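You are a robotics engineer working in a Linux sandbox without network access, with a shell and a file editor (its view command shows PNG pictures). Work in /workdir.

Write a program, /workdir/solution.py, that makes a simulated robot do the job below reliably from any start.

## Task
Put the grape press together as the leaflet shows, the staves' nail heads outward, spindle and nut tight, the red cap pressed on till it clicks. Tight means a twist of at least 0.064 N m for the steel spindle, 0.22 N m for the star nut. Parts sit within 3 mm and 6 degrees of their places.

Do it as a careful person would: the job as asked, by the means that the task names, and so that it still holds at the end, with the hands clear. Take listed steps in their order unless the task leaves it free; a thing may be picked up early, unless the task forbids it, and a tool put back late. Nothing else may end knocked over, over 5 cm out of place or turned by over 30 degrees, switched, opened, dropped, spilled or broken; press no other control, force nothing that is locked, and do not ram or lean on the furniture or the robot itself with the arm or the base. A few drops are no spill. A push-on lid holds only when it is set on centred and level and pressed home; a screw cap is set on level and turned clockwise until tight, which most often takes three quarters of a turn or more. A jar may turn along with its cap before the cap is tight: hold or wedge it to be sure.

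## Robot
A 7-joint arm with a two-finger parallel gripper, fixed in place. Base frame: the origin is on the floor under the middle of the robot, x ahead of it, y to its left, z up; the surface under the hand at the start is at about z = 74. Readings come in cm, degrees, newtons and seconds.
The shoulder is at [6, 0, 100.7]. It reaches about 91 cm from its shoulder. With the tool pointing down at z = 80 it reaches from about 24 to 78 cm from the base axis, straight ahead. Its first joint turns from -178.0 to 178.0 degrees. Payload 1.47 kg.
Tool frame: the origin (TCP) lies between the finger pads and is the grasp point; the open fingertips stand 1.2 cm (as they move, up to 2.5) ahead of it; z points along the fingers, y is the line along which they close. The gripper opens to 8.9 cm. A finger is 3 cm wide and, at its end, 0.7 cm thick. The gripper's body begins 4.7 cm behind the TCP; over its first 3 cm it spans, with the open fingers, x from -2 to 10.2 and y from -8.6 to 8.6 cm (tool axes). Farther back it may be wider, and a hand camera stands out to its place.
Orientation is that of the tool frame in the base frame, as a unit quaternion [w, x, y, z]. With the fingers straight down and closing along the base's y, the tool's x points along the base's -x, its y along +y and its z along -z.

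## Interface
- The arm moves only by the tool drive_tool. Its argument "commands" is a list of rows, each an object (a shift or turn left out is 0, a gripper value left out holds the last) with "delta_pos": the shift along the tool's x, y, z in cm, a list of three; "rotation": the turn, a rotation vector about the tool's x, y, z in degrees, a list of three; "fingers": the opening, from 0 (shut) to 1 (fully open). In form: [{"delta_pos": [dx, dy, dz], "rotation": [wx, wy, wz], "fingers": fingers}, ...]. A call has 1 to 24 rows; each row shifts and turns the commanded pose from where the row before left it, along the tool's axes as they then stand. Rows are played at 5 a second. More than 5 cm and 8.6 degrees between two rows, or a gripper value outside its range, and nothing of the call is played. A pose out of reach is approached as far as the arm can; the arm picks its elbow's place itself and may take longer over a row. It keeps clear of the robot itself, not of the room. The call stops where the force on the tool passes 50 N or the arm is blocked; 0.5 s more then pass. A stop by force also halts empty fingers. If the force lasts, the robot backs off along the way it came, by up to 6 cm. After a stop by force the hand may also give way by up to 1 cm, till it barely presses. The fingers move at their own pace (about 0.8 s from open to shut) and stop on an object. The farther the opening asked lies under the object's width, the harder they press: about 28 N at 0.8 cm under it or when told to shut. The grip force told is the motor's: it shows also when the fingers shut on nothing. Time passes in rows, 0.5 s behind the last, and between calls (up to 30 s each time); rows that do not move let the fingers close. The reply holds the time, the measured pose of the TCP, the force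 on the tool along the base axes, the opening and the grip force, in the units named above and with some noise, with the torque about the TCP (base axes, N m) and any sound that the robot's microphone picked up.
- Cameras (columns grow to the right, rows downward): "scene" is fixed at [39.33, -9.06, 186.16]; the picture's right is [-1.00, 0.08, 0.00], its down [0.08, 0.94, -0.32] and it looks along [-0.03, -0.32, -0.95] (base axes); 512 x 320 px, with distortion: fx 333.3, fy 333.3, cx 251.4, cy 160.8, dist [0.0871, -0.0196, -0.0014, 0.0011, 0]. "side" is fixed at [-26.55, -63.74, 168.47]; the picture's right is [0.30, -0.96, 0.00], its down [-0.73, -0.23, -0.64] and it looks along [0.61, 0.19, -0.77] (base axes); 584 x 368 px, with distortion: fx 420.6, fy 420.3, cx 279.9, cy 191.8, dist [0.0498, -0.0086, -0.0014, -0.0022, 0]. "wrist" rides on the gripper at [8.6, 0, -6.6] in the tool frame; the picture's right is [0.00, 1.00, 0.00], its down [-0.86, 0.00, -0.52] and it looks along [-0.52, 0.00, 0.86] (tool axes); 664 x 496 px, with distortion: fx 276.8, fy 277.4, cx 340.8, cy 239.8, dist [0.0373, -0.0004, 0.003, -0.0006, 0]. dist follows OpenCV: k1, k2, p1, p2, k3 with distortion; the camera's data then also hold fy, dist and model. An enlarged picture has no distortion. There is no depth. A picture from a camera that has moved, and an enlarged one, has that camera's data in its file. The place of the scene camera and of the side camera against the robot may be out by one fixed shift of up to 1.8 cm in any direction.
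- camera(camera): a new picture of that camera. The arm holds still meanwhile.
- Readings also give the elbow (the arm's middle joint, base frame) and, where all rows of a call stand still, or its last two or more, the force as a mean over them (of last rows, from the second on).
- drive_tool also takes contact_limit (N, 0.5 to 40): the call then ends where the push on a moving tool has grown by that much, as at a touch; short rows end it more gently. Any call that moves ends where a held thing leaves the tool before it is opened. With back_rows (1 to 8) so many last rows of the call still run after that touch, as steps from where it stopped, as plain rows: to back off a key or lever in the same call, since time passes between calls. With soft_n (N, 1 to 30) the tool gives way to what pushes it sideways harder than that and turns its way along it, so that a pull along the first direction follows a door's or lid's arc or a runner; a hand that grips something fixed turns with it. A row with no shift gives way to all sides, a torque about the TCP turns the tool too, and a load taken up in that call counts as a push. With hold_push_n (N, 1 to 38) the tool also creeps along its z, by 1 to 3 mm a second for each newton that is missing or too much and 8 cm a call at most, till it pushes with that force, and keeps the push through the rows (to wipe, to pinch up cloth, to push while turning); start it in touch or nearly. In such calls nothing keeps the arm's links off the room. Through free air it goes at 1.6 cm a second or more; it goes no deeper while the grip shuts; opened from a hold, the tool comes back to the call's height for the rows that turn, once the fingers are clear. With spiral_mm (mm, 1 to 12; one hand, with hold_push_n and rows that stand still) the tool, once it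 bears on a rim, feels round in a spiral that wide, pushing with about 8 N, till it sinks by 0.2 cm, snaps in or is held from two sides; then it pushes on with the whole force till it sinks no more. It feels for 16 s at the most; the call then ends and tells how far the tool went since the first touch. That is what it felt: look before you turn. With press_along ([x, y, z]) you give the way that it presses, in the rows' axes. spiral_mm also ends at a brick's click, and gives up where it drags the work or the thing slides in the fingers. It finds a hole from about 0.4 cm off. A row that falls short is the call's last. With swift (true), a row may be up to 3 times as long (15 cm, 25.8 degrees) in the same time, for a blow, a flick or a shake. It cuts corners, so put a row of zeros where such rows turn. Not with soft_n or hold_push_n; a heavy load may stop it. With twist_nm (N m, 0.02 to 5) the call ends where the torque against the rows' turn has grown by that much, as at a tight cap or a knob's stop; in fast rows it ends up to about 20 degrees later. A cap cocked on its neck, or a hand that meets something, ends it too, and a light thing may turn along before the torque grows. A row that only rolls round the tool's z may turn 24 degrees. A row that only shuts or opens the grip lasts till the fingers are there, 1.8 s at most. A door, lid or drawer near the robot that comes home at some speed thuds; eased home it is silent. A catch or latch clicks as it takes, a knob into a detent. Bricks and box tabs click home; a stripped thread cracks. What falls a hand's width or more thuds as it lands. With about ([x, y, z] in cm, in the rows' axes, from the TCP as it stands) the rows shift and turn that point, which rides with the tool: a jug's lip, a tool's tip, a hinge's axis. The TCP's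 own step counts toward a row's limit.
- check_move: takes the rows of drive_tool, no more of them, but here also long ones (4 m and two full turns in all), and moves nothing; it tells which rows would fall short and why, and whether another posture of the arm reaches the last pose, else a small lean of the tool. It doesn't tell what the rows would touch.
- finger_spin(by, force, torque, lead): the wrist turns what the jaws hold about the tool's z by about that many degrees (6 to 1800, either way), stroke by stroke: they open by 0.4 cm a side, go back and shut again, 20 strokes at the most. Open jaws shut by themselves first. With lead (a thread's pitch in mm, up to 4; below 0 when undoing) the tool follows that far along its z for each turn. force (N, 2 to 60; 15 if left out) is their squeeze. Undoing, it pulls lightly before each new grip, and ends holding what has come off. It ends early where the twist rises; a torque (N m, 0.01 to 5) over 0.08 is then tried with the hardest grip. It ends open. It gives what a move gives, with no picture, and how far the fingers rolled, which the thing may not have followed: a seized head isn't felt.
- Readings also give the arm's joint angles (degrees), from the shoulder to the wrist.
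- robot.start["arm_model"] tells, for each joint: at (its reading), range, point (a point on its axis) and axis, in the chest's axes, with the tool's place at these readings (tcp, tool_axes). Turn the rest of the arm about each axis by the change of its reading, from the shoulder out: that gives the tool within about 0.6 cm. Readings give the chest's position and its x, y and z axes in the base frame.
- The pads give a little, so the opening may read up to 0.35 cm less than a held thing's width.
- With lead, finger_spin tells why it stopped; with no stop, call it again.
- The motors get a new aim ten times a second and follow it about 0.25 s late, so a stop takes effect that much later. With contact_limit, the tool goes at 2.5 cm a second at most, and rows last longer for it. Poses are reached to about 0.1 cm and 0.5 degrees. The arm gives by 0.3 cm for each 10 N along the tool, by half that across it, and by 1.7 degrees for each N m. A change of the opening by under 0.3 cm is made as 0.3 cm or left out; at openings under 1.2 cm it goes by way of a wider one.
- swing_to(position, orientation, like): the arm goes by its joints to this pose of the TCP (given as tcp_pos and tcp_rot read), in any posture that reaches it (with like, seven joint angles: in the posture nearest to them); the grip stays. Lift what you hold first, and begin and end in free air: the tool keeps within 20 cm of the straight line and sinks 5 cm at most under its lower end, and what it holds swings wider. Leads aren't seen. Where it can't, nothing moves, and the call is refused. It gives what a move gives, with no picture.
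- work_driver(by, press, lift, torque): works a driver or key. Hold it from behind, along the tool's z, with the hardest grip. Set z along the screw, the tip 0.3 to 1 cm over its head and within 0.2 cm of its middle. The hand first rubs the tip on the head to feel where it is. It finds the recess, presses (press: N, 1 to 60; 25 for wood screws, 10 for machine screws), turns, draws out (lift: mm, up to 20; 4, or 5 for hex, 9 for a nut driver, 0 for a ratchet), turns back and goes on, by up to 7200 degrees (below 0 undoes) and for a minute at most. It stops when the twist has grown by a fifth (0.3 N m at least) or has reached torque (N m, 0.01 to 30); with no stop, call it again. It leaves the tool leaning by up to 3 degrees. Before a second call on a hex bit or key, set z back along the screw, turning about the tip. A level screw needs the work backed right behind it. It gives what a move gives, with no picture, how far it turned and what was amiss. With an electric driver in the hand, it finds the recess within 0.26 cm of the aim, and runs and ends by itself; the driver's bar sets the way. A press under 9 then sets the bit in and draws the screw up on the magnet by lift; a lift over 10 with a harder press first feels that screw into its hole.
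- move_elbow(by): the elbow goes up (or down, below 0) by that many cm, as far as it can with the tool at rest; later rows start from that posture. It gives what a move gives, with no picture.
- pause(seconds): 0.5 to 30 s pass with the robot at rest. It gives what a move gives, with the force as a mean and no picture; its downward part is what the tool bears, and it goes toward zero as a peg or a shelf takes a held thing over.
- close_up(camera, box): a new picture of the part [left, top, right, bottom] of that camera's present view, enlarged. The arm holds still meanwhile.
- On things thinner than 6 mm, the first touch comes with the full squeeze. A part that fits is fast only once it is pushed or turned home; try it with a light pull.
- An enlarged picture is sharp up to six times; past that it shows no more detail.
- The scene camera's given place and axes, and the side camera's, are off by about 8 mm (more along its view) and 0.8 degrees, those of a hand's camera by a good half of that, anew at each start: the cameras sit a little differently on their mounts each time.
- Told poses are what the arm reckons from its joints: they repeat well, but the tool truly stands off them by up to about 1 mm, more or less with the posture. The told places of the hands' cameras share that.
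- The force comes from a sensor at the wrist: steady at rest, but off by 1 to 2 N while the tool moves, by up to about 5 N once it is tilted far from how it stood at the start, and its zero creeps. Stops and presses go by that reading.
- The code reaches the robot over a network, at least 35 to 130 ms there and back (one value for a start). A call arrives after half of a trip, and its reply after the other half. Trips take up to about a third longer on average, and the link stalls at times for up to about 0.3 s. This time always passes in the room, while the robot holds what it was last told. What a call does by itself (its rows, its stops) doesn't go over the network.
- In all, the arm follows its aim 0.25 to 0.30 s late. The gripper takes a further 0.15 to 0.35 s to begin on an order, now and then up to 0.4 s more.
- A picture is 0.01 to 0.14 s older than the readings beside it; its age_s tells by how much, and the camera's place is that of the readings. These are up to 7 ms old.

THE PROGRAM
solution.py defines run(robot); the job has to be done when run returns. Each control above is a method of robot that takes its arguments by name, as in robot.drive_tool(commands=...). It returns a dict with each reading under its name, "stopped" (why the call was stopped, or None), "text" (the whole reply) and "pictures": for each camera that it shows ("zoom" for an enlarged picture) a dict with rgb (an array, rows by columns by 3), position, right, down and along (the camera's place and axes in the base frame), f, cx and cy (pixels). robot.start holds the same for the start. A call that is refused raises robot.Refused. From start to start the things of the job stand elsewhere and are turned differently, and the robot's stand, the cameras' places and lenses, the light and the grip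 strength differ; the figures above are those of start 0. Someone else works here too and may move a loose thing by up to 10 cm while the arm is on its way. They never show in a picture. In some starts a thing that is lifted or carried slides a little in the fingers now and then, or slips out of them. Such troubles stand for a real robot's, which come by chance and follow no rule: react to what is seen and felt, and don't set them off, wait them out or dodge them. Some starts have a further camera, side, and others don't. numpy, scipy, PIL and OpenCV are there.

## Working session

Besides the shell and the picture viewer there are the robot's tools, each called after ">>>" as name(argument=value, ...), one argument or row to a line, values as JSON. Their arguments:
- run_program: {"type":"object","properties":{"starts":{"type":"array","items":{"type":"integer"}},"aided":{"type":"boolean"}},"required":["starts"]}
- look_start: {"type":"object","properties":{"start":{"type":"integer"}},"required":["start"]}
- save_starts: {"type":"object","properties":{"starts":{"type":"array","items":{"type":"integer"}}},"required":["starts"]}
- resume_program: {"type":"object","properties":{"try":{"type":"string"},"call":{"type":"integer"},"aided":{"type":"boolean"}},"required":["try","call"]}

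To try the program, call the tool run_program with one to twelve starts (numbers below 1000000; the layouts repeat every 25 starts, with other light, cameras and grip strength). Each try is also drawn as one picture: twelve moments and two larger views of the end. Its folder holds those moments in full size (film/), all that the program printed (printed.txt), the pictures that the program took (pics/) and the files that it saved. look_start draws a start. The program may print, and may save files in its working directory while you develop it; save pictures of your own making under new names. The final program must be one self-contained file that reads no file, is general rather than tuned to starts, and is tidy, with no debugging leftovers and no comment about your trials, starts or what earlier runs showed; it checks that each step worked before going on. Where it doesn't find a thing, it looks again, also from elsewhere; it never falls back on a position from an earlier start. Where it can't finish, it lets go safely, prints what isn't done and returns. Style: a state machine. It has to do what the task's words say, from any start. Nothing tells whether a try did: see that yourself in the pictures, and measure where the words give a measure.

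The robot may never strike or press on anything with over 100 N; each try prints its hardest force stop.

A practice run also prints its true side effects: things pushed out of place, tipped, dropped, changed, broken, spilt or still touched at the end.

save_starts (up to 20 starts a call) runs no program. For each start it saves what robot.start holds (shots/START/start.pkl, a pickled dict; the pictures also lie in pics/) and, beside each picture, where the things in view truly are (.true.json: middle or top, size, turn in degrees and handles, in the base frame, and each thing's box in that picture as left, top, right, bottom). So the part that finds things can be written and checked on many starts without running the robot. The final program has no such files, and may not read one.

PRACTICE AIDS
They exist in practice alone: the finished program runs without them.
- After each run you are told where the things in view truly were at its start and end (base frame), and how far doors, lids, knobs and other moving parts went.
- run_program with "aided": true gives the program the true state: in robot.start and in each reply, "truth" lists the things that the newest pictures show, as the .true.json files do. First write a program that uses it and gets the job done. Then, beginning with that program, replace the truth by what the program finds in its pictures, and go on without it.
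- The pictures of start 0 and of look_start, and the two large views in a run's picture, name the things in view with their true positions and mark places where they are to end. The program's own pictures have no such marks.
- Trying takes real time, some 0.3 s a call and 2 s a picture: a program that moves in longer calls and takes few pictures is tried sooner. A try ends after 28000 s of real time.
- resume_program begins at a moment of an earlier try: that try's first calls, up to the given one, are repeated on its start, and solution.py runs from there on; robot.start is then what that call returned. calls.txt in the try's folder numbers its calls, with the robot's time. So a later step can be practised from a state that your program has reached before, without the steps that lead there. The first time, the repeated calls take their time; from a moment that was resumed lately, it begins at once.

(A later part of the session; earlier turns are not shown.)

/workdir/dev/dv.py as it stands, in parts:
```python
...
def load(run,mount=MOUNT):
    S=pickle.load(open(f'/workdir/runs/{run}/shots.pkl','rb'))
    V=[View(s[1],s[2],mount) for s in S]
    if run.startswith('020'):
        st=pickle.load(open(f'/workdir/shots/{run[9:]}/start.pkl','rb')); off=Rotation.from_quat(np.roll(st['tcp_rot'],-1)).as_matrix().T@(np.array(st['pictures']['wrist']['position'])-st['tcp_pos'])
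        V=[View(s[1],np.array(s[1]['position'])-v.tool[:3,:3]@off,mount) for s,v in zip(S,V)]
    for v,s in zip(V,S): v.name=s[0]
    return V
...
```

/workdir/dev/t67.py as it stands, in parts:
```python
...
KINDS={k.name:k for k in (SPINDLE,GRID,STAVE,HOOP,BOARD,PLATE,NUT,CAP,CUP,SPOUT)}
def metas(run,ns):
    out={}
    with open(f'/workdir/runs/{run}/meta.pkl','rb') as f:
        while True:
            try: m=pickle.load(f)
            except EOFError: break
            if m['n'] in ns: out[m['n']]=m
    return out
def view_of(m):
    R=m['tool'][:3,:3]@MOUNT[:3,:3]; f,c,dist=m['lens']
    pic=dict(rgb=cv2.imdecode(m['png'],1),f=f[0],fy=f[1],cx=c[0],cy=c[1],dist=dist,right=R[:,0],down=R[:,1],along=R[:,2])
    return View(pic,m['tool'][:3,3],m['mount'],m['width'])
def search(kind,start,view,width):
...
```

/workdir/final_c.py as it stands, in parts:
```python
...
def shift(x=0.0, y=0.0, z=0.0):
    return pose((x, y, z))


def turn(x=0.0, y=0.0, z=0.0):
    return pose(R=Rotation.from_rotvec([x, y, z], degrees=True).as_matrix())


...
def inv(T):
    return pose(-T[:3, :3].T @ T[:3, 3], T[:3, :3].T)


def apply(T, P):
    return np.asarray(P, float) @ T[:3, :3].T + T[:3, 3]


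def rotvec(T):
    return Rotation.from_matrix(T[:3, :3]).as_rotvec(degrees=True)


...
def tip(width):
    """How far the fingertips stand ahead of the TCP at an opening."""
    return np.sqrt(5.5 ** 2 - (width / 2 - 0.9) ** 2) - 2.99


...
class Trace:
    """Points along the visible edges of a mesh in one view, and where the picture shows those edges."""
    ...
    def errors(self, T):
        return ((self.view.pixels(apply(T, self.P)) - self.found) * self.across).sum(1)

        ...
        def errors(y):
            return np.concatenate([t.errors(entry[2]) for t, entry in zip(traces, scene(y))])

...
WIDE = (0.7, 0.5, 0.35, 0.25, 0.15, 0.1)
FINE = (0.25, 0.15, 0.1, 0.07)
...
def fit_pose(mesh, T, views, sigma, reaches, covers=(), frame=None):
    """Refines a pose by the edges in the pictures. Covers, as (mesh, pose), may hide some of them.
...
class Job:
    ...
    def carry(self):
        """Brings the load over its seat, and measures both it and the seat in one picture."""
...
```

```bash
cd /workdir/dev && cat > t70.py <<'E'
import os
os.environ['OMP_NUM_THREADS']='1'; os.environ['OPENBLAS_NUM_THREADS']='1'
from t67 import *
cv2.setNumThreads(1)
def feats(kind,T,view,pads):
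    eye=inv(view.cam); t=Trace(view,kind.mesh,eye@T,[(view.hand,eye@view.tool)]).search(FINE[-1])
    e=t.errors(t.T); ok=(np.abs(e)<max(1.2,0.04*t.scale))&(t.weight>0)
    return dict(ok=ok,ay=np.float16(t.across[:,1]),w=np.float16(t.weight))
def cands(kind,start,view,width,wide=True):
    pads=view.tool@shift(z=tip(width)-0.6)
    T,share=fit_pose(kind.mesh,start,[view],(0.25,0.03,0.1,0.7,3,0.7),FINE,frame=pads)
    out=[dict(T=T,share=share,slide=None,swing=0,gripped=True,D=inv(pads)@T@inv(start)@pads,**feats(kind,T,view,pads))]
    down=-pads[2,:3]*(1,0,1)
    for slide,swing in product(np.arange(0,2.5,0.45),(0,-10,10,-22,22,-35,35)) if wide else ():
        frame=pads@turn(y=swing)
        U,other=fit_pose(kind.mesh,frame@shift(*slide*down)@inv(pads)@start,[view],(0.4,0.03,0.3,1,6,1),WIDE+FINE[-1:],frame=frame)
        x,y,z=apply(inv(pads)@U,kind.dots).T
        gripped=np.abs(y[(np.abs(x)<1.4)&(z<0.1)]).max(initial=0)>width/2-0.1
        if gripped: out.append(dict(T=U,share=other,slide=slide,swing=swing,gripped=gripped,D=inv(pads)@U@inv(start)@pads,**feats(kind,U,view,pads)))
    return out
def one(a):
    run,R=a; M=metas(run,{r['pic'] for r in R}); res=[]
    for r in R:
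        m=M.get(r['pic'])
        if not m or not m['load']: continue
        rng=np.random.default_rng(r['pic']*1000+int(run.split('start')[1]))
        v=view_of(m); kind=KINDS[m['load'][0]]; start=v.tool@m['load'][1]; pads=v.tool@shift(z=tip(m['width'])-0.6)
        c0=cands(kind,start,v,m['width']); truth=c0[0]['T']
        d,a=rng.uniform(0.25,1.0),rng.normal(0,3); down=-pads[2,:3]*(1,0,1)
        s1=pads@inv(turn(y=a)@shift(*d*down))@inv(pads)@truth
        res.append(dict(r=r,kind=kind.name,truth=truth,start=start,s1=s1,d=d,a=a,c0=c0,c1=cands(kind,s1,v,m['width'])))
    return res
if __name__=='__main__':
    rows=pickle.load(open('/workdir/tmp/carry.pkl','rb')); by=defaultdict(list); rng=np.random.default_rng(0); n=defaultdict(int)
    for i in rng.permutation(len(rows)):
        r=rows[i]
        if r['first'] and r['run']>='031' and r['out'] and r['out'][0][:7] in('release','start_t') and r['n']<=4 and n[r['kind']]<(110 if r['kind']=='stave' else 40 if r['kind'] in('spout','spindle','pressing board') else 20):
            by[r['run']].append(r); n[r['kind']]+=1
    print(dict(n),flush=True)
    with Pool(2) as p: res=[x for R in p.map(one,list(by.items()),1) for x in R]
    pickle.dump(res,open('/workdir/tmp/synth.pkl','wb')); print(len(res))
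E
time python t70.py
```

```text
{'stave': 110, 'hoop': 20, 'cup': 20, 'star nut': 20, 'pressing board': 40, 'spindle': 40, 'drain grid': 20, 'thrust plate': 20, 'cap': 20, 'spout': 40}
350
real	3m32.604s
user	6m51.414s
sys	0m4.145s
```

```bash
cd /workdir/dev && cat > t71.py <<'E'
from dv import *
from collections import defaultdict
res=pickle.load(open('/workdir/tmp/synth.pkl','rb'))
def cross(c,p=2):
    w=np.abs(c['ay'].astype(float))**p; return (w*c['ok']).sum()/max(w.sum(),5)
def err(kind,T,truth):
    P=KINDS[kind].mesh.V; W=apply(truth,P); low=W[:,2]<W[:,2].min()+1.0
    d=(apply(T,P)-W)[low].mean(0); return np.hypot(*d[:2]),abs(d[2]),np.linalg.norm(rotvec(inv(truth)@T))
def pick(kind,C,mix,trusted,margin,pen=(0.12,0.1,0.002)):
    if kind=='spindle' and mix==0: trusted=0.35 if margin>1 else 0.55
    sc=lambda c:(1-mix)*c['share']+mix*cross(c)
    s=sc(C[0]); b=C[0]
    if s<trusted:
        best=s*margin
        for c in C[1:]:
            m=sc(c)-pen[0]-pen[1]*np.linalg.norm(c['D'][:3,3])-pen[2]*abs(c['swing'])
            if m>best: best,b=m,c
    return b
def table(**k):
    by=defaultdict(lambda:np.zeros(4,int))
    for x in res:
        e0=err(x['kind'],pick(x['kind'],x['c0'],**k)['T'],x['truth']); e1=err(x['kind'],pick(x['kind'],x['c1'],**k)['T'],x['truth'])
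        bad=lambda e:e[0]>0.2 or e[1]>0.35 or e[2]>4
        by[x['kind']]+=(1,bad(e0),bad(e1),e1[0]>0.6 or e1[2]>7)
    print(k,'|',' '.join(f'{n[:5]} {v[1]}/{v[2]}/{v[3]}' for n,v in sorted(by.items())),'| all',sum(by.values()))
if __name__=='__main__':
    for kind in sorted({x['kind'] for x in res}):
        X=[x for x in res if x['kind']==kind]
        print(f'{kind:15s} good share',np.percentile([x['c0'][0]['share'] for x in X],(5,25,50)).round(2),'cross',np.percentile([cross(x['c0'][0]) for x in X],(5,25,50)).round(2),
          '| slid share',np.percentile([x['c1'][0]['share'] for x in X],(25,50,90)).round(2),'cross',np.percentile([cross(x['c1'][0]) for x in X],(25,50,90)).round(2))
    table(mix=0,trusted=0.35,margin=1.0); table(mix=0,trusted=0.65,margin=1.2); table(mix=0,trusted=0.65,margin=1.0)
    for mix in (0.3,0.5,0.7,1.0):
        for tr in (0.55,0.65,0.75):
            for mg in (1.0,1.2): table(mix=mix,trusted=tr,margin=mg)
E
python t71.py
```

```text
cap             good share [0.79 0.86 0.87] cross [0.86 0.89 0.9 ] | slid share [0.3  0.34 0.56] cross [0.25 0.32 0.57]
cup             good share [0.73 0.75 0.77] cross [0.75 0.77 0.82] | slid share [0.29 0.35 0.51] cross [0.27 0.35 0.54]
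drain grid      good share [0.73 0.87 0.89] cross [0.76 0.84 0.9 ] | slid share [0.39 0.46 0.8 ] cross [0.48 0.61 0.79]
hoop            good share [0.8  0.87 0.9 ] cross [0.76 0.84 0.9 ] | slid share [0.34 0.4  0.53] cross [0.27 0.36 0.45]
pressing board  good share [0.67 0.76 0.81] cross [0.67 0.75 0.79] | slid share [0.38 0.44 0.63] cross [0.31 0.43 0.62]
spindle         good share [0.62 0.69 0.73] cross [0.51 0.6  0.65] | slid share [0.52 0.58 0.66] cross [0.38 0.43 0.58]
spout           good share [0.68 0.74 0.79] cross [0.63 0.69 0.79] | slid share [0.41 0.49 0.68] cross [0.28 0.39 0.65]
star nut        good share [0.43 0.69 0.81] cross [0.44 0.65 0.77] | slid share [0.29 0.38 0.6 ] cross [0.24 0.28 0.6 ]
stave           good share [0.67 0.81 0.87] cross [0.56 0.68 0.83] | slid share [0.63 0.69 0.81] cross [0.22 0.36 0.6 ]
thrust plate    good share [0.8  0.85 0.87] cross [0.85 0.87 0.89] | slid share [0.31 0.35 0.51] cross [0.3  0.37 0.54]
{'mix': 0, 'trusted': 0.35, 'margin': 1.0} | cap 0/7/0 cup 0/7/0 drain 0/14/0 hoop 0/12/0 press 0/30/3 spind 0/31/3 spout 0/31/1 star  0/8/0 stave 0/97/12 thrus 0/7/0 | all [350   0 244  19]
{'mix': 0, 'trusted': 0.65, 'margin': 1.2} | cap 0/4/0 cup 0/0/0 drain 1/2/0 hoop 0/4/0 press 0/3/1 spind 0/35/9 spout 0/19/2 star  0/3/0 stave 0/88/11 thrus 0/0/0 | all [350   1 158  23]
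{'mix': 0, 'trusted': 0.65, 'margin': 1.0} | cap 0/4/0 cup 0/0/0 drain 1/1/0 hoop 0/3/1 press 0/2/0 spind 0/31/3 spout 1/9/2 star  1/2/0 stave 1/75/8 thrus 0/0/0 | all [350   4 127  14]
{'mix': 0.3, 'trusted': 0.55, 'margin': 1.0} | cap 0/6/0 cup 0/0/0 drain 0/2/0 hoop 0/3/1 press 0/7/1 spind 1/33/3 spout 0/13/1 star  1/2/0 stave 0/70/8 thrus 0/1/0 | all [350   2 137  14]
{'mix': 0.3, 'trusted': 0.55, 'margin': 1.2} | cap 0/6/0 cup 0/0/0 drain 0/2/0 hoop 0/4/0 press 0/8/2 spind 0/35/4 spout 0/17/1 star  0/3/0 stave 0/71/8 thrus 0/1/0 | all [350   0 147  15]
{'mix': 0.3, 'trusted': 0.65, 'margin': 1.0} | cap 0/6/0 cup 0/0/0 drain 1/1/0 hoop 0/2/1 press 0/2/1 spind 1/30/3 spout 1/8/1 star  1/2/0 stave 1/48/6 thrus 0/0/0 | all [350   5  99  12]
{'mix': 0.3, 'trusted': 0.65, 'margin': 1.2} | cap 0/6/0 cup 0/0/0 drain 1/2/0 hoop 0/3/0 press 0/5/2 spind 0/35/4 spout 0/16/1 star  0/3/0 stave 1/59/7 thrus 0/0/0 | all [350   2 129  14]
{'mix': 0.3, 'trusted': 0.75, 'margin': 1.0} | cap 0/6/0 cup 0/0/0 drain 1/1/0 hoop 0/1/1 press 0/2/1 spind 1/30/3 spout 1/6/1 star  1/2/0 stave 4/41/5 thrus 0/0/0 | all [350   8  89  11]
{'mix': 0.3, 'trusted': 0.75, 'margin': 1.2} | cap 0/6/0 cup 0/0/0 drain 1/2/0 hoop 0/3/0 press 0/5/2 spind 0/35/4 spout 0/16/1 star  0/3/0 stave 1/58/7 thrus 0/0/0 | all [350   2 128  14]
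{'mix': 0.5, 'trusted': 0.55, 'margin': 1.0} | cap 0/6/0 cup 0/0/0 drain 0/5/0 hoop 0/3/1 press 0/7/1 spind 1/33/3 spout 0/11/1 star  1/2/0 stave 0/55/9 thrus 0/1/0 | all [350   2 123  15]
{'mix': 0.5, 'trusted': 0.55, 'margin': 1.2} | cap 0/6/0 cup 0/0/0 drain 0/5/0 hoop 0/3/1 press 0/8/2 spind 0/35/5 spout 0/16/1 star  1/3/0 stave 0/57/8 thrus 0/1/0 | all [350   1 134  17]
{'mix': 0.5, 'trusted': 0.65, 'margin': 1.0} | cap 0/5/0 cup 0/0/0 drain 1/1/0 hoop 0/2/1 press 0/3/1 spind 1/31/3 spout 1/10/1 star  1/2/0 stave 2/43/7 thrus 0/0/0 | all [350   6  97  13]
{'mix': 0.5, 'trusted': 0.65, 'margin': 1.2} | cap 0/5/0 cup 0/0/0 drain 1/3/0 hoop 0/2/1 press 0/6/2 spind 0/35/5 spout 0/16/1 star  1/3/0 stave 1/49/7 thrus 0/0/0 | all [350   3 119  16]
{'mix': 0.5, 'trusted': 0.75, 'margin': 1.0} | cap 0/5/0 cup 0/0/0 drain 1/1/0 hoop 0/1/1 press 0/3/1 spind 1/31/3 spout 1/8/1 star  1/2/0 stave 8/40/7 thrus 0/0/0 | all [350  12  91  13]
{'mix': 0.5, 'trusted': 0.75, 'margin': 1.2} | cap 0/5/0 cup 0/0/0 drain 1/3/0 hoop 0/2/1 press 0/6/2 spind 0/35/5 spout 0/16/1 star  1/3/0 stave 2/49/7 thrus 0/0/0 | all [350   4 119  16]
{'mix': 0.7, 'trusted': 0.55, 'margin': 1.0} | cap 0/5/0 cup 0/0/0 drain 0/7/0 hoop 0/3/1 press 0/10/4 spind 1/31/7 spout 0/12/1 star  1/2/0 stave 1/48/11 thrus 0/1/0 | all [350   3 119  24]
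{'mix': 0.7, 'trusted': 0.55, 'margin': 1.2} | cap 0/5/0 cup 0/0/0 drain 0/7/0 hoop 0/3/1 press 0/12/6 spind 1/34/6 spout 0/15/1 star  1/3/0 stave 1/50/10 thrus 0/1/0 | all [350   3 130  24]
{'mix': 0.7, 'trusted': 0.65, 'margin': 1.0} | cap 0/4/0 cup 0/0/0 drain 1/2/0 hoop 0/2/1 press 0/7/4 spind 1/31/7 spout 1/11/1 star  1/2/0 stave 6/43/10 thrus 0/0/0 | all [350  10 102  23]
{'mix': 0.7, 'trusted': 0.65, 'margin': 1.2} | cap 0/4/0 cup 0/0/0 drain 1/5/0 hoop 0/2/1 press 0/10/6 spind 1/34/6 spout 1/15/1 star  1/3/0 stave 4/46/9 thrus 0/0/0 | all [350   8 119  23]
{'mix': 0.7, 'trusted': 0.75, 'margin': 1.0} | cap 0/4/0 cup 0/0/0 drain 1/2/0 hoop 0/1/1 press 0/6/4 spind 1/31/7 spout 1/9/1 star  1/2/0 stave 9/40/10 thrus 0/0/0 | all [350  13  95  23]
{'mix': 0.7, 'trusted': 0.75, 'margin': 1.2} | cap 0/4/0 cup 0/0/0 drain 1/5/0 hoop 0/2/1 press 0/10/6 spind 1/34/6 spout 1/15/1 star  1/3/0 stave 4/45/9 thrus 0/0/0 | all [350   8 118  23]
{'mix': 1.0, 'trusted': 0.55, 'margin': 1.0} | cap 0/5/0 cup 0/1/0 drain 0/8/0 hoop 0/2/1 press 0/10/3 spind 2/32/11 spout 0/19/6 star  1/2/0 stave 3/49/13 thrus 0/1/0 | all [350   6 129  34]
{'mix': 1.0, 'trusted': 0.55, 'margin': 1.2} | cap 0/5/0 cup 0/1/0 drain 0/8/0 hoop 0/2/1 press 0/12/5 spind 1/34/10 spout 0/19/6 star  1/3/0 stave 3/49/13 thrus 0/1/0 | all [350   5 134  35]
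{'mix': 1.0, 'trusted': 0.65, 'margin': 1.0} | cap 0/4/0 cup 0/0/0 drain 1/3/0 hoop 0/2/1 press 0/8/3 spind 2/32/11 spout 1/17/6 star  1/2/0 stave 8/45/13 thrus 0/0/0 | all [350  13 113  34]
{'mix': 1.0, 'trusted': 0.65, 'margin': 1.2} | cap 0/4/0 cup 0/0/0 drain 0/7/0 hoop 0/2/1 press 0/10/5 spind 1/34/10 spout 1/19/6 star  1/3/0 stave 8/45/13 thrus 0/1/0 | all [350  11 125  35]
{'mix': 1.0, 'trusted': 0.75, 'margin': 1.0} | cap 0/4/0 cup 0/0/0 drain 1/2/0 hoop 0/1/1 press 1/6/3 spind 2/32/11 spout 4/15/6 star  1/2/0 stave 10/44/13 thrus 0/0/0 | all [350  19 106  34]
{'mix': 1.0, 'trusted': 0.75, 'margin': 1.2} | cap 0/4/0 cup 0/0/0 drain 0/7/0 hoop 0/2/1 press 0/10/5 spind 1/34/10 spout 1/19/6 star  1/3/0 stave 9/44/13 thrus 0/1/0 | all [350  12 124  35]
```

```bash
cd /workdir/dev && cat > t72.py <<'E'
import os
os.environ['OMP_NUM_THREADS']='1'; os.environ['OPENBLAS_NUM_THREADS']='1'
from t70 import *
def near(kind,start,view,width):
    pads=view.tool@shift(z=tip(width)-0.6); down=-pads[2,:3]*(1,0,1); out=[]
    for slide,swing in product(np.arange(0,1.3,0.25),(0,-3,3,-6,6)):
        frame=pads@turn(y=swing)
        U,other=fit_pose(kind.mesh,frame@shift(*slide*down)@inv(pads)@start,[view],(0.15,0.03,0.2,0.7,2,0.7),FINE,frame=frame)
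        x,y,z=apply(inv(pads)@U,kind.dots).T
        gripped=np.abs(y[(np.abs(x)<1.4)&(z<0.1)]).max(initial=0)>width/2-0.1
        out.append(dict(T=U,share=other,slide=slide,swing=swing,gripped=gripped,D=inv(pads)@U@inv(start)@pads,**feats(kind,U,view,pads)))
    return out
def two(a):
    run,X=a; M=metas(run,{x['r']['pic'] for x in X})
    for x in X:
        m=M[x['r']['pic']]; v=view_of(m); k=KINDS[x['kind']]
        x['n0']=near(k,x['start'],v,m['width']); x['n1']=near(k,x['s1'],v,m['width']); x['pads']=v.tool@shift(z=tip(m['width'])-0.6)
    return X
if __name__=='__main__':
    res=pickle.load(open('/workdir/tmp/synth.pkl','rb')); by=defaultdict(list)
    for x in res: by[x['r']['run']].append(x)
    with Pool(2) as p: res=[x for R in p.map(two,list(by.items()),1) for x in R]
    pickle.dump(res,open('/workdir/tmp/synth.pkl','wb'))
E
time python t72.py; cat > t73.py <<'E'
from t71 import *
def pick2(kind,C,N,mix,trusted,margin,pen,wide=0.35,wpen=(0.12,0.1,0.002)):
    sc=lambda c:(1-mix)*c['share']+mix*cross(c)
    s=sc(C[0]); b=C[0]
    if s<trusted:
        best=s*margin
        for c in N:
            m=sc(c)-pen[0]-pen[1]*np.linalg.norm(c['D'][:3,3])-pen[2]*abs(rotvec(c['D'])[1])
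            if m>best and c['gripped']: best,b=m,c
        if sc(b)<wide:
            for c in C[1:]:
                m=sc(c)-wpen[0]-wpen[1]*np.linalg.norm(c['D'][:3,3])-wpen[2]*abs(c['swing'])
                if m>best: best,b=m,c
    return b
def tab(f,label=''):
    by=defaultdict(lambda:np.zeros(5,int))
    for x in res:
        e0=err(x['kind'],f(x['kind'],x['c0'],x['n0'])['T'],x['truth']); e1=err(x['kind'],f(x['kind'],x['c1'],x['n1'])['T'],x['truth'])
        by[x['kind']]+=(1,e0[0]>0.15 or e0[2]>3,e1[0]>0.2,e1[1]>0.4,e1[0]>0.5 or e1[2]>6)
    print(label,'|',' '.join(f'{n[:5]} {v[1]}|{v[2]}/{v[3]}/{v[4]}' for n,v in sorted(by.items())),'| all',sum(by.values()))
if __name__=='__main__':
    tab(lambda k,C,N:C[0],'plain')
    tab(lambda k,C,N:pick(k,C,0,0.65,1.2),'now'); tab(lambda k,C,N:pick(k,C,0,0.65,1.0),'now doubt')
    for mix in (0,0.3,0.5,0.7):
        for tr in (0.65,0.75,1):
            for pen in ((0.05,0.05,0.005),(0.1,0.05,0.01),(0.05,0.05,0.02)):
                tab(lambda k,C,N:pick2(k,C,N,mix,tr,1.0,pen),f'{mix} {tr} {pen}')
E
python t73.py
```

```text
plain | cap 0|1/18/2 cup 0|6/17/2 drain 0|6/15/0 hoop 0|0/12/1 press 0|17/30/5 spind 0|22/29/9 spout 0|7/30/1 star  0|1/16/0 stave 0|63/86/20 thrus 0|0/13/2 | all [350   0 123 266  42]
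now | cap 0|4/1/0 cup 0|0/0/0 drain 0|0/2/0 hoop 0|0/2/0 press 0|1/3/1 spind 0|22/29/9 spout 0|4/12/2 star  0|0/3/0 stave 0|56/73/18 thrus 0|0/0/0 | all [350   0  87 125  30]
now doubt | cap 0|4/1/0 cup 0|0/0/0 drain 0|0/1/0 hoop 0|1/2/1 press 0|0/2/0 spind 0|21/23/4 spout 1|3/4/2 star  0|0/2/0 stave 1|48/58/12 thrus 0|0/0/0 | all [350   2  77  93  19]
0 0.65 (0.05, 0.05, 0.005) | cap 0|1/1/0 cup 0|0/0/0 drain 0|0/1/0 hoop 0|0/1/0 press 0|0/3/0 spind 2|23/11/1 spout 0|2/2/1 star  2|0/1/0 stave 2|42/58/9 thrus 0|0/0/0 | all [350   6  68  78  11]
0 0.65 (0.1, 0.05, 0.01) | cap 0|1/1/0 cup 0|0/0/0 drain 0|0/1/0 hoop 0|0/1/0 press 0|1/4/1 spind 1|22/11/1 spout 0|3/3/1 star  2|0/1/0 stave 2|44/57/10 thrus 0|0/0/0 | all [350   5  71  79  13]
0 0.65 (0.05, 0.05, 0.02) | cap 0|1/1/0 cup 0|0/0/0 drain 0|0/1/0 hoop 0|0/1/0 press 0|1/4/1 spind 2|22/11/1 spout 0|3/2/1 star  2|0/1/0 stave 2|46/57/11 thrus 0|0/0/0 | all [350   6  73  78  14]
0 0.75 (0.05, 0.05, 0.005) | cap 0|0/1/0 cup 0|0/0/0 drain 0|0/1/0 hoop 0|0/0/0 press 1|0/1/0 spind 10|25/5/1 spout 1|2/0/1 star  2|0/1/0 stave 4|31/26/7 thrus 0|0/0/0 | all [350  18  58  35   9]
0 0.75 (0.1, 0.05, 0.01) | cap 0|0/1/0 cup 0|0/0/0 drain 0|0/1/0 hoop 0|0/0/0 press 1|1/2/1 spind 2|23/10/1 spout 0|3/1/1 star  2|0/1/0 stave 3|31/32/6 thrus 0|0/0/0 | all [350   8  58  48   9]
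0 0.75 (0.05, 0.05, 0.02) | cap 0|0/1/0 cup 0|0/0/0 drain 0|0/1/0 hoop 0|0/0/0 press 1|1/2/1 spind 6|23/8/1 spout 0|3/0/1 star  2|0/1/0 stave 3|33/27/8 thrus 0|0/0/0 | all [350  12  60  40  11]
0 1 (0.05, 0.05, 0.005) | cap 0|0/1/0 cup 0|0/0/0 drain 0|0/1/0 hoop 0|0/0/0 press 1|0/1/0 spind 11|25/5/1 spout 1|1/0/0 star  2|0/1/0 stave 9|22/11/5 thrus 0|0/0/0 | all [350  24  48  20   6]
0 1 (0.1, 0.05, 0.01) | cap 0|0/1/0 cup 0|0/0/0 drain 0|0/1/0 hoop 0|0/0/0 press 1|1/2/1 spind 2|23/10/1 spout 0|3/1/1 star  2|0/1/0 stave 4|28/26/5 thrus 0|0/0/0 | all [350   9  55  42   8]
0 1 (0.05, 0.05, 0.02) | cap 0|0/1/0 cup 0|0/0/0 drain 0|0/1/0 hoop 0|0/0/0 press 1|1/2/1 spind 6|23/8/1 spout 0|3/0/1 star  2|0/1/0 stave 5|29/17/6 thrus 0|0/0/0 | all [350  14  56  30   9]
0.3 0.65 (0.05, 0.05, 0.005) | cap 0|1/1/0 cup 0|0/0/0 drain 0|0/1/0 hoop 0|0/1/0 press 0|0/2/0 spind 4|28/5/2 spout 0|2/2/1 star  2|0/1/0 stave 2|38/26/7 thrus 0|0/0/0 | all [350   8  69  39  10]
0.3 0.65 (0.1, 0.05, 0.01) | cap 0|1/1/0 cup 0|0/0/0 drain 0|0/1/0 hoop 0|0/1/0 press 0|0/2/0 spind 4|24/7/1 spout 0|2/2/1 star  2|0/1/0 stave 2|36/27/7 thrus 0|0/0/0 | all [350   8  63  42   9]
0.3 0.65 (0.05, 0.05, 0.02) | cap 0|1/1/0 cup 0|0/0/0 drain 0|0/1/0 hoop 0|0/1/0 press 0|1/3/1 spind 3|23/7/1 spout 0|3/2/1 star  2|0/1/0 stave 1|35/26/6 thrus 0|0/0/0 | all [350   6  63  42   9]
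0.3 0.75 (0.05, 0.05, 0.005) | cap 0|0/1/0 cup 0|0/0/0 drain 0|0/1/0 hoop 0|0/0/0 press 1|0/1/0 spind 13|28/3/2 spout 0|2/0/1 star  2|0/1/0 stave 7|31/11/4 thrus 0|0/0/0 | all [350  23  61  18   7]
0.3 0.75 (0.1, 0.05, 0.01) | cap 0|0/1/0 cup 0|0/0/0 drain 0|0/1/0 hoop 0|0/0/0 press 1|0/2/0 spind 7|24/7/1 spout 0|2/0/1 star  2|0/1/0 stave 7|30/14/5 thrus 0|0/0/0 | all [350  17  56  26   7]
0.3 0.75 (0.05, 0.05, 0.02) | cap 0|0/1/0 cup 0|0/0/0 drain 0|0/1/0 hoop 0|0/0/0 press 1|1/2/1 spind 8|23/7/1 spout 0|3/0/1 star  2|0/1/0 stave 5|28/12/4 thrus 0|0/0/0 | all [350  16  55  24   7]
0.3 1 (0.05, 0.05, 0.005) | cap 0|0/1/0 cup 0|0/0/0 drain 0|0/1/0 hoop 0|0/0/0 press 1|0/1/0 spind 15|28/3/2 spout 0|1/0/0 star  2|0/1/0 stave 14|28/7/4 thrus 0|0/0/0 | all [350  32  57  14   6]
0.3 1 (0.1, 0.05, 0.01) | cap 0|0/1/0 cup 0|0/0/0 drain 0|0/1/0 hoop 0|0/0/0 press 1|0/2/0 spind 7|24/7/1 spout 0|2/0/1 star  2|0/1/0 stave 7|28/12/5 thrus 0|0/0/0 | all [350  17  54  24   7]
0.3 1 (0.05, 0.05, 0.02) | cap 0|0/1/0 cup 0|0/0/0 drain 0|0/1/0 hoop 0|0/0/0 press 1|1/2/1 spind 8|23/7/1 spout 0|3/0/1 star  2|0/1/0 stave 6|25/9/4 thrus 0|0/0/0 | all [350  17  52  21   7]
0.5 0.65 (0.05, 0.05, 0.005) | cap 0|1/1/0 cup 0|0/0/0 drain 0|0/1/0 hoop 0|0/1/0 press 0|1/2/0 spind 7|28/4/2 spout 0|2/2/1 star  2|0/1/0 stave 4|35/14/5 thrus 0|0/0/0 | all [350  13  67  26   8]
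0.5 0.65 (0.1, 0.05, 0.01) | cap 0|1/1/0 cup 0|0/0/0 drain 0|0/1/0 hoop 0|0/1/0 press 0|0/2/0 spind 5|26/7/2 spout 0|2/2/1 star  2|0/1/0 stave 2|34/15/4 thrus 0|0/0/0 | all [350   9  63  30   7]
0.5 0.65 (0.05, 0.05, 0.02) | cap 0|1/1/0 cup 0|0/0/0 drain 0|0/1/0 hoop 0|0/1/0 press 0|0/2/0 spind 4|25/7/1 spout 0|3/2/1 star  2|0/1/0 stave 2|30/13/3 thrus 0|0/0/0 | all [350   8  59  28   5]
0.5 0.75 (0.05, 0.05, 0.005) | cap 0|0/0/0 cup 0|0/0/0 drain 0|0/1/0 hoop 0|0/0/0 press 1|1/1/0 spind 16|28/4/3 spout 0|2/0/1 star  2|0/1/0 stave 11|32/8/5 thrus 0|0/0/0 | all [350  30  63  15   9]
0.5 0.75 (0.1, 0.05, 0.01) | cap 0|0/0/0 cup 0|0/0/0 drain 0|0/1/0 hoop 0|0/0/0 press 1|0/2/0 spind 9|26/7/2 spout 0|2/0/1 star  2|0/1/0 stave 8|31/9/4 thrus 0|0/0/0 | all [350  20  59  20   7]
0.5 0.75 (0.05, 0.05, 0.02) | cap 0|0/0/0 cup 0|0/0/0 drain 0|0/1/0 hoop 0|0/0/0 press 1|0/1/0 spind 8|25/7/1 spout 0|3/0/1 star  2|0/1/0 stave 7|27/7/4 thrus 0|0/0/0 | all [350  18  55  17   6]
0.5 1 (0.05, 0.05, 0.005) | cap 0|0/0/0 cup 0|0/0/0 drain 0|0/1/0 hoop 0|0/0/0 press 1|1/1/0 spind 17|28/4/3 spout 1|1/0/0 star  2|0/1/0 stave 18|30/6/5 thrus 0|0/0/0 | all [350  39  60  13   8]
0.5 1 (0.1, 0.05, 0.01) | cap 0|0/0/0 cup 0|0/0/0 drain 0|0/1/0 hoop 0|0/0/0 press 1|0/2/0 spind 9|26/7/2 spout 0|2/0/1 star  2|0/1/0 stave 9|30/8/4 thrus 0|0/0/0 | all [350  21  58  19   7]
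0.5 1 (0.05, 0.05, 0.02) | cap 0|0/0/0 cup 0|0/0/0 drain 0|0/1/0 hoop 0|0/0/0 press 1|0/1/0 spind 8|25/7/1 spout 0|3/0/1 star  2|0/1/0 stave 8|26/6/4 thrus 0|0/0/0 | all [350  19  54  16   6]
0.7 0.65 (0.05, 0.05, 0.005) | cap 0|1/1/0 cup 0|0/0/0 drain 0|0/1/0 hoop 0|0/1/0 press 1|2/3/0 spind 12|28/5/2 spout 0|2/2/1 star  2|0/1/0 stave 6|36/10/6 thrus 0|0/0/0 | all [350  21  69  24   9]
0.7 0.65 (0.1, 0.05, 0.01) | cap 0|1/1/0 cup 0|0/0/0 drain 0|0/1/0 hoop 0|0/1/0 press 1|2/3/0 spind 8|27/7/2 spout 0|2/2/1 star  2|0/1/0 stave 5|33/10/4 thrus 0|0/0/0 | all [350  16  65  26   7]
0.7 0.65 (0.05, 0.05, 0.02) | cap 0|1/1/0 cup 0|0/0/0 drain 0|0/1/0 hoop 0|0/1/0 press 1|1/3/0 spind 10|25/6/1 spout 0|3/2/1 star  2|0/1/0 stave 5|33/10/5 thrus 0|0/0/0 | all [350  18  63  25   7]
0.7 0.75 (0.05, 0.05, 0.005) | cap 0|0/0/0 cup 0|0/0/0 drain 0|0/1/0 hoop 0|0/0/0 press 1|1/1/0 spind 19|28/5/4 spout 2|2/1/1 star  2|0/1/0 stave 14|33/7/6 thrus 0|0/0/0 | all [350  38  64  16  11]
0.7 0.75 (0.1, 0.05, 0.01) | cap 0|0/0/0 cup 0|0/0/0 drain 0|0/1/0 hoop 0|0/0/0 press 1|1/2/0 spind 9|27/7/2 spout 0|2/1/1 star  2|0/1/0 stave 10|30/7/4 thrus 0|0/0/0 | all [350  22  60  19   7]
0.7 0.75 (0.05, 0.05, 0.02) | cap 0|0/0/0 cup 0|0/0/0 drain 0|0/1/0 hoop 0|0/0/0 press 1|0/1/0 spind 13|25/5/2 spout 1|3/1/1 star  2|0/1/0 stave 11|30/7/6 thrus 0|0/0/0 | all [350  28  58  16   9]
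0.7 1 (0.05, 0.05, 0.005) | cap 0|0/0/0 cup 0|0/0/0 drain 0|0/1/0 hoop 0|0/0/0 press 1|1/1/0 spind 19|28/5/4 spout 4|2/0/1 star  2|0/1/0 stave 18|31/5/6 thrus 0|0/0/0 | all [350  44  62  13  11]
0.7 1 (0.1, 0.05, 0.01) | cap 0|0/0/0 cup 0|0/0/0 drain 0|0/1/0 hoop 0|0/0/0 press 1|1/2/0 spind 9|27/7/2 spout 0|2/0/1 star  2|0/1/0 stave 11|29/6/4 thrus 0|0/0/0 | all [350  23  59  17   7]
0.7 1 (0.05, 0.05, 0.02) | cap 0|0/0/0 cup 0|0/0/0 drain 0|0/1/0 hoop 0|0/0/0 press 1|0/1/0 spind 13|25/5/2 spout 1|3/0/1 star  2|0/1/0 stave 13|28/5/6 thrus 0|0/0/0 | all [350  30  56  13   9]
real	1m26.041s
user	2m43.818s
sys	0m2.576s
```

```bash
cd /workdir/dev && cat > t74.py <<'E'
import os
os.environ['OMP_NUM_THREADS']='1'; os.environ['OPENBLAS_NUM_THREADS']='1'
from t72 import *
def three(a):
    run,X=a; M=metas(run,{x['r']['pic'] for x in X})
    for x in X:
        m=M[x['r']['pic']]; v=view_of(m); k=KINDS[x['kind']]; pads=x['pads']; down=-pads[2,:3]*(1,0,1)
        rng=np.random.default_rng(x['r']['pic']*77+int(run.split('start')[1]))
        d,a=rng.uniform(0,1.5),rng.uniform(8,28)*rng.choice((-1,1))
        s=pads@inv(turn(y=a)@shift(*d*down))@inv(pads)@x['truth']
        x['c2']=cands(k,s,v,m['width']); x['n2']=near(k,s,v,m['width'])
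    return X
if __name__=='__main__':
    res=pickle.load(open('/workdir/tmp/synth.pkl','rb')); by=defaultdict(list)
    for x in res: by[x['r']['run']].append(x)
    with Pool(2) as p: res=[x for R in p.map(three,list(by.items()),1) for x in R]
    pickle.dump(res,open('/workdir/tmp/synth.pkl','wb'))
E
time python t74.py; cat > t75.py <<'E'
from t71 import *
def pick3(kind,C,N,mix,trusted,wide,pen,wpen):
    sc=lambda c:(1-mix)*c['share']+mix*cross(c)
    best=s=sc(C[0]); b=C[0]
    for lim,L,p in ((trusted,N,pen),(wide,C[1:],wpen)):
        if sc(b)<lim:
            for c in L:
                m=sc(c)-p[0]-p[1]*np.linalg.norm(c['D'][:3,3])-p[2]*abs(rotvec(c['D'])[1])
                if m>best and c['gripped']: best,b=m,c
    return b
def tab(f,label=''):
    by=defaultdict(lambda:np.zeros(6,int))
    for x in res:
        e0,e1,e2=(err(x['kind'],f(x['kind'],x[f'c{i}'],x[f'n{i}'])['T'],x['truth']) for i in range(3))
        by[x['kind']]+=(1,e0[0]>0.15 or e0[2]>3,e1[0]>0.2,e1[1]>0.4,e1[0]>0.5 or e1[2]>6,e2[0]>0.5 or e2[2]>6)
    print(label,'|',' '.join(f'{n[:5]} {v[1]}|{v[2]}/{v[3]}/{v[4]}|{v[5]}' for n,v in sorted(by.items())),'| all',sum(by.values()))
if __name__=='__main__':
    tab(lambda k,C,N:pick(k,C,0,0.35,1.0),'b'); tab(lambda k,C,N:pick(k,C,0,0.55,1.0),'b doubt')
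    tab(lambda k,C,N:pick(k,C,0,0.65,1.2),'now'); tab(lambda k,C,N:pick(k,C,0,0.65,1.0),'now doubt')
    for mix in (0.4,0.5):
      for tr,wd in ((0.65,0.45),(0.65,0.55),(0.65,0.65),(0.75,0.65),(0.5,0.35)):
        for pen,wpen in (((0.05,0.05,0.02),(0.12,0.1,0.002)),((0.05,0.05,0.02),(0.17,0.05,0.004)),((0.05,0.05,0.01),(0.15,0.05,0.003))):
            tab(lambda k,C,N:pick3(k,C,N,mix,tr,wd,pen,wpen),f'{mix} {tr} {wd} {pen[2]} {wpen[0]}')
E
python t75.py
```

```text
b | cap 0|2/6/0|7 cup 0|1/7/0|5 drain 0|6/14/0|9 hoop 0|0/8/0|8 press 0|15/24/4|13 spind 0|21/23/4|15 spout 0|9/24/1|36 star  0|1/7/0|10 stave 0|63/85/20|89 thrus 0|0/4/2|10 | all [350   0 118 202  31 202]
b doubt | cap 0|4/1/0|2 cup 0|0/0/0|1 drain 0|0/1/0|0 hoop 0|1/2/1|2 press 0|4/4/0|2 spind 0|21/23/4|15 spout 0|3/8/2|13 star  0|0/2/0|2 stave 0|57/76/19|38 thrus 0|0/0/0|0 | all [350   0  90 117  26  75]
now | cap 0|4/1/0|1 cup 0|0/0/0|1 drain 0|0/2/0|0 hoop 0|0/2/0|2 press 0|1/3/1|4 spind 0|22/29/9|31 spout 0|4/12/2|20 star  0|0/3/0|3 stave 0|56/73/18|37 thrus 0|0/0/0|0 | all [350   0  87 125  30  99]
now doubt | cap 0|4/1/0|1 cup 0|0/0/0|1 drain 0|0/1/0|0 hoop 0|1/2/1|1 press 0|0/2/0|2 spind 0|21/23/4|15 spout 1|3/4/2|9 star  0|0/2/0|2 stave 1|48/58/12|26 thrus 0|0/0/0|0 | all [350   2  77  93  19  57]
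0.4 0.65 0.45 0.02 0.12 | cap 0|1/1/0|15 cup 0|0/0/0|3 drain 0|0/1/0|4 hoop 0|0/1/0|5 press 0|0/2/0|11 spind 4|24/7/1|32 spout 0|3/2/1|31 star  2|0/1/0|13 stave 1|31/16/5|101 thrus 0|0/0/0|8 | all [350   7  59  31   7 223]
0.4 0.65 0.45 0.02 0.17 | cap 0|1/1/0|15 cup 0|0/0/0|4 drain 0|0/1/0|4 hoop 0|0/1/0|5 press 0|0/2/0|11 spind 4|24/7/1|31 spout 0|3/2/1|31 star  2|0/1/0|13 stave 1|31/16/5|102 thrus 0|0/0/0|9 | all [350   7  59  31   7 225]
0.4 0.65 0.45 0.01 0.15 | cap 0|1/1/0|17 cup 0|0/0/0|3 drain 0|0/1/0|8 hoop 0|0/1/0|6 press 0|0/2/0|14 spind 5|25/7/1|32 spout 0|2/2/1|32 star  2|0/1/0|11 stave 2|35/16/6|104 thrus 0|0/0/0|9 | all [350   9  63  31   8 236]
0.4 0.65 0.55 0.02 0.12 | cap 0|1/1/0|6 cup 0|0/0/0|0 drain 0|0/1/0|2 hoop 0|0/1/0|3 press 0|0/2/0|5 spind 4|24/7/1|28 spout 0|3/2/1|24 star  2|0/1/0|5 stave 1|31/16/5|80 thrus 0|0/0/0|1 | all [350   7  59  31   7 154]
0.4 0.65 0.55 0.02 0.17 | cap 0|1/1/0|6 cup 0|0/0/0|1 drain 0|0/1/0|2 hoop 0|0/1/0|3 press 0|0/2/0|6 spind 4|24/7/1|28 spout 0|3/2/1|27 star  2|0/1/0|5 stave 1|31/16/5|80 thrus 0|0/0/0|2 | all [350   7  59  31   7 160]
0.4 0.65 0.55 0.01 0.15 | cap 0|1/1/0|8 cup 0|0/0/0|1 drain 0|0/1/0|4 hoop 0|0/1/0|3 press 0|0/2/0|6 spind 5|25/7/1|29 spout 0|2/2/1|27 star  2|0/1/0|3 stave 2|35/16/6|86 thrus 0|0/0/0|2 | all [350   9  63  31   8 169]
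0.4 0.65 0.65 0.02 0.12 | cap 0|1/1/0|4 cup 0|0/0/0|0 drain 0|0/1/0|0 hoop 0|0/1/0|1 press 0|0/2/0|3 spind 4|23/6/1|20 spout 0|3/2/1|15 star  1|0/1/0|3 stave 1|31/16/5|46 thrus 0|0/0/0|0 | all [350   6  58  30   7  92]
0.4 0.65 0.65 0.02 0.17 | cap 0|1/1/0|4 cup 0|0/0/0|1 drain 0|0/1/0|0 hoop 0|0/1/0|1 press 0|0/2/0|4 spind 4|24/7/1|22 spout 0|3/2/1|23 star  2|0/1/0|3 stave 1|31/16/5|47 thrus 0|0/0/0|1 | all [350   7  59  31   7 106]
0.4 0.65 0.65 0.01 0.15 | cap 0|1/1/0|4 cup 0|0/0/0|1 drain 0|0/1/0|0 hoop 0|0/1/0|1 press 0|0/2/0|3 spind 5|24/6/1|21 spout 0|2/2/1|21 star  2|0/1/0|2 stave 2|35/16/6|52 thrus 0|0/0/0|0 | all [350   9  62  30   8 105]
0.4 0.75 0.65 0.02 0.12 | cap 0|0/1/0|4 cup 0|0/0/0|0 drain 0|0/1/0|0 hoop 0|0/0/0|1 press 1|0/1/0|3 spind 8|23/6/1|20 spout 0|3/0/1|15 star  1|0/1/0|3 stave 6|29/10/5|46 thrus 0|0/0/0|0 | all [350  16  55  20   7  92]
0.4 0.75 0.65 0.02 0.17 | cap 0|0/1/0|4 cup 0|0/0/0|1 drain 0|0/1/0|0 hoop 0|0/0/0|1 press 1|0/1/0|4 spind 8|24/7/1|22 spout 0|3/0/1|23 star  2|0/1/0|3 stave 6|29/10/5|47 thrus 0|0/0/0|1 | all [350  17  56  21   7 106]
0.4 0.75 0.65 0.01 0.15 | cap 0|0/0/0|4 cup 0|0/0/0|1 drain 0|0/1/0|0 hoop 0|0/0/0|1 press 1|0/1/0|3 spind 13|24/5/1|21 spout 0|2/0/1|21 star  2|0/1/0|2 stave 8|32/9/5|52 thrus 0|0/0/0|0 | all [350  24  58  17   7 105]
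0.4 0.5 0.35 0.02 0.12 | cap 0|1/2/0|18 cup 0|1/1/0|7 drain 0|3/7/0|10 hoop 0|0/1/0|8 press 0|7/8/1|26 spind 1|18/20/1|38 spout 0|3/8/1|35 star  1|0/1/0|15 stave 0|42/53/10|109 thrus 0|0/0/0|12 | all [350   2  75 101  13 278]
0.4 0.5 0.35 0.02 0.17 | cap 0|1/2/0|18 cup 0|1/1/0|8 drain 0|3/7/0|10 hoop 0|0/1/0|8 press 0|7/8/1|26 spind 1|18/20/1|38 spout 0|3/8/1|35 star  1|0/1/0|15 stave 0|42/53/10|109 thrus 0|0/0/0|13 | all [350   2  75 101  13 280]
0.4 0.5 0.35 0.01 0.15 | cap 0|1/2/0|18 cup 0|1/1/0|6 drain 0|3/7/0|12 hoop 0|0/1/0|8 press 0|7/8/1|27 spind 1|19/20/1|37 spout 0|2/8/1|36 star  1|0/1/0|13 stave 0|43/54/10|108 thrus 0|0/0/0|12 | all [350   2  76 102  13 277]
0.5 0.65 0.45 0.02 0.12 | cap 0|1/1/0|14 cup 0|0/0/0|3 drain 0|0/1/0|6 hoop 0|0/1/0|5 press 0|0/2/0|11 spind 4|25/7/1|32 spout 0|3/2/1|30 star  2|0/1/0|13 stave 2|30/13/3|100 thrus 0|0/0/0|8 | all [350   8  59  28   5 222]
0.5 0.65 0.45 0.02 0.17 | cap 0|1/1/0|14 cup 0|0/0/0|4 drain 0|0/1/0|6 hoop 0|0/1/0|5 press 0|0/2/0|11 spind 4|25/7/1|32 spout 0|3/2/1|30 star  2|0/1/0|13 stave 2|30/13/3|101 thrus 0|0/0/0|9 | all [350   8  59  28   5 225]
0.5 0.65 0.45 0.01 0.15 | cap 0|1/1/0|16 cup 0|0/0/0|2 drain 0|0/1/0|9 hoop 0|0/1/0|6 press 0|0/2/0|13 spind 6|27/6/2|33 spout 0|2/2/1|31 star  2|0/1/0|12 stave 2|34/14/4|104 thrus 0|0/0/0|9 | all [350  10  64  28   7 235]
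0.5 0.65 0.55 0.02 0.12 | cap 0|1/1/0|6 cup 0|0/0/0|0 drain 0|0/1/0|2 hoop 0|0/1/0|3 press 0|0/2/0|5 spind 4|25/7/1|30 spout 0|3/2/1|25 star  2|0/1/0|6 stave 2|30/13/3|78 thrus 0|0/0/0|1 | all [350   8  59  28   5 156]
0.5 0.65 0.55 0.02 0.17 | cap 0|1/1/0|6 cup 0|0/0/0|1 drain 0|0/1/0|2 hoop 0|0/1/0|3 press 0|0/2/0|6 spind 4|25/7/1|30 spout 0|3/2/1|26 star  2|0/1/0|6 stave 2|30/13/3|80 thrus 0|0/0/0|2 | all [350   8  59  28   5 162]
0.5 0.65 0.55 0.01 0.15 | cap 0|1/1/0|8 cup 0|0/0/0|0 drain 0|0/1/0|4 hoop 0|0/1/0|3 press 0|0/2/0|6 spind 6|27/6/2|30 spout 0|2/2/1|27 star  2|0/1/0|5 stave 2|34/14/4|85 thrus 0|0/0/0|2 | all [350  10  64  28   7 170]
0.5 0.65 0.65 0.02 0.12 | cap 0|1/1/0|3 cup 0|0/0/0|0 drain 0|0/1/0|0 hoop 0|0/1/0|1 press 0|0/2/0|3 spind 4|24/6/1|23 spout 0|3/2/1|15 star  1|0/1/0|3 stave 2|30/13/3|48 thrus 0|0/0/0|0 | all [350   7  58  27   5  96]
0.5 0.65 0.65 0.02 0.17 | cap 0|1/1/0|3 cup 0|0/0/0|1 drain 0|0/1/0|0 hoop 0|0/1/0|1 press 0|0/2/0|4 spind 4|24/6/1|25 spout 0|3/2/1|21 star  2|0/1/0|4 stave 2|30/13/3|48 thrus 0|0/0/0|1 | all [350   8  58  27   5 108]
0.5 0.65 0.65 0.01 0.15 | cap 0|1/1/0|3 cup 0|0/0/0|0 drain 0|0/1/0|0 hoop 0|0/1/0|1 press 0|0/2/0|3 spind 6|26/5/2|24 spout 0|2/2/1|20 star  2|0/1/0|2 stave 2|34/14/4|52 thrus 0|0/0/0|0 | all [350  10  63  27   7 105]
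0.5 0.75 0.65 0.02 0.12 | cap 0|0/0/0|3 cup 0|0/0/0|0 drain 0|0/1/0|0 hoop 0|0/0/0|1 press 1|0/1/0|3 spind 8|24/6/1|23 spout 0|3/0/1|15 star  1|0/1/0|3 stave 7|27/7/4|48 thrus 0|0/0/0|0 | all [350  17  54  16   6  96]
0.5 0.75 0.65 0.02 0.17 | cap 0|0/0/0|3 cup 0|0/0/0|1 drain 0|0/1/0|0 hoop 0|0/0/0|1 press 1|0/1/0|4 spind 8|24/6/1|25 spout 0|3/0/1|21 star  2|0/1/0|4 stave 7|27/7/4|48 thrus 0|0/0/0|1 | all [350  18  54  16   6 108]
0.5 0.75 0.65 0.01 0.15 | cap 0|0/0/0|3 cup 0|0/0/0|0 drain 0|0/1/0|0 hoop 0|0/0/0|1 press 1|0/1/0|3 spind 14|26/5/2|24 spout 0|2/0/1|20 star  2|0/1/0|2 stave 9|31/8/4|52 thrus 0|0/0/0|0 | all [350  26  59  16   7 105]
0.5 0.5 0.35 0.02 0.12 | cap 0|1/2/0|18 cup 0|1/1/0|7 drain 0|3/7/0|11 hoop 0|0/1/0|8 press 0|7/8/1|26 spind 1|19/19/1|38 spout 0|3/8/1|35 star  1|0/1/0|15 stave 0|43/45/9|110 thrus 0|0/0/0|12 | all [350   2  77  92  12 280]
0.5 0.5 0.35 0.02 0.17 | cap 0|1/2/0|18 cup 0|1/1/0|8 drain 0|3/7/0|11 hoop 0|0/1/0|8 press 0|7/8/1|26 spind 1|19/19/1|38 spout 0|3/8/1|35 star  1|0/1/0|15 stave 0|43/45/9|110 thrus 0|0/0/0|13 | all [350   2  77  92  12 282]
0.5 0.5 0.35 0.01 0.15 | cap 0|1/2/0|18 cup 0|1/1/0|7 drain 0|3/7/0|12 hoop 0|0/1/0|9 press 0|7/8/1|28 spind 1|20/19/2|37 spout 0|2/8/1|36 star  1|0/1/0|13 stave 0|45/46/10|109 thrus 0|0/0/0|12 | all [350   2  79  93  14 281]
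real	2m31.466s
user	4m50.678s
sys	0m2.772s
```

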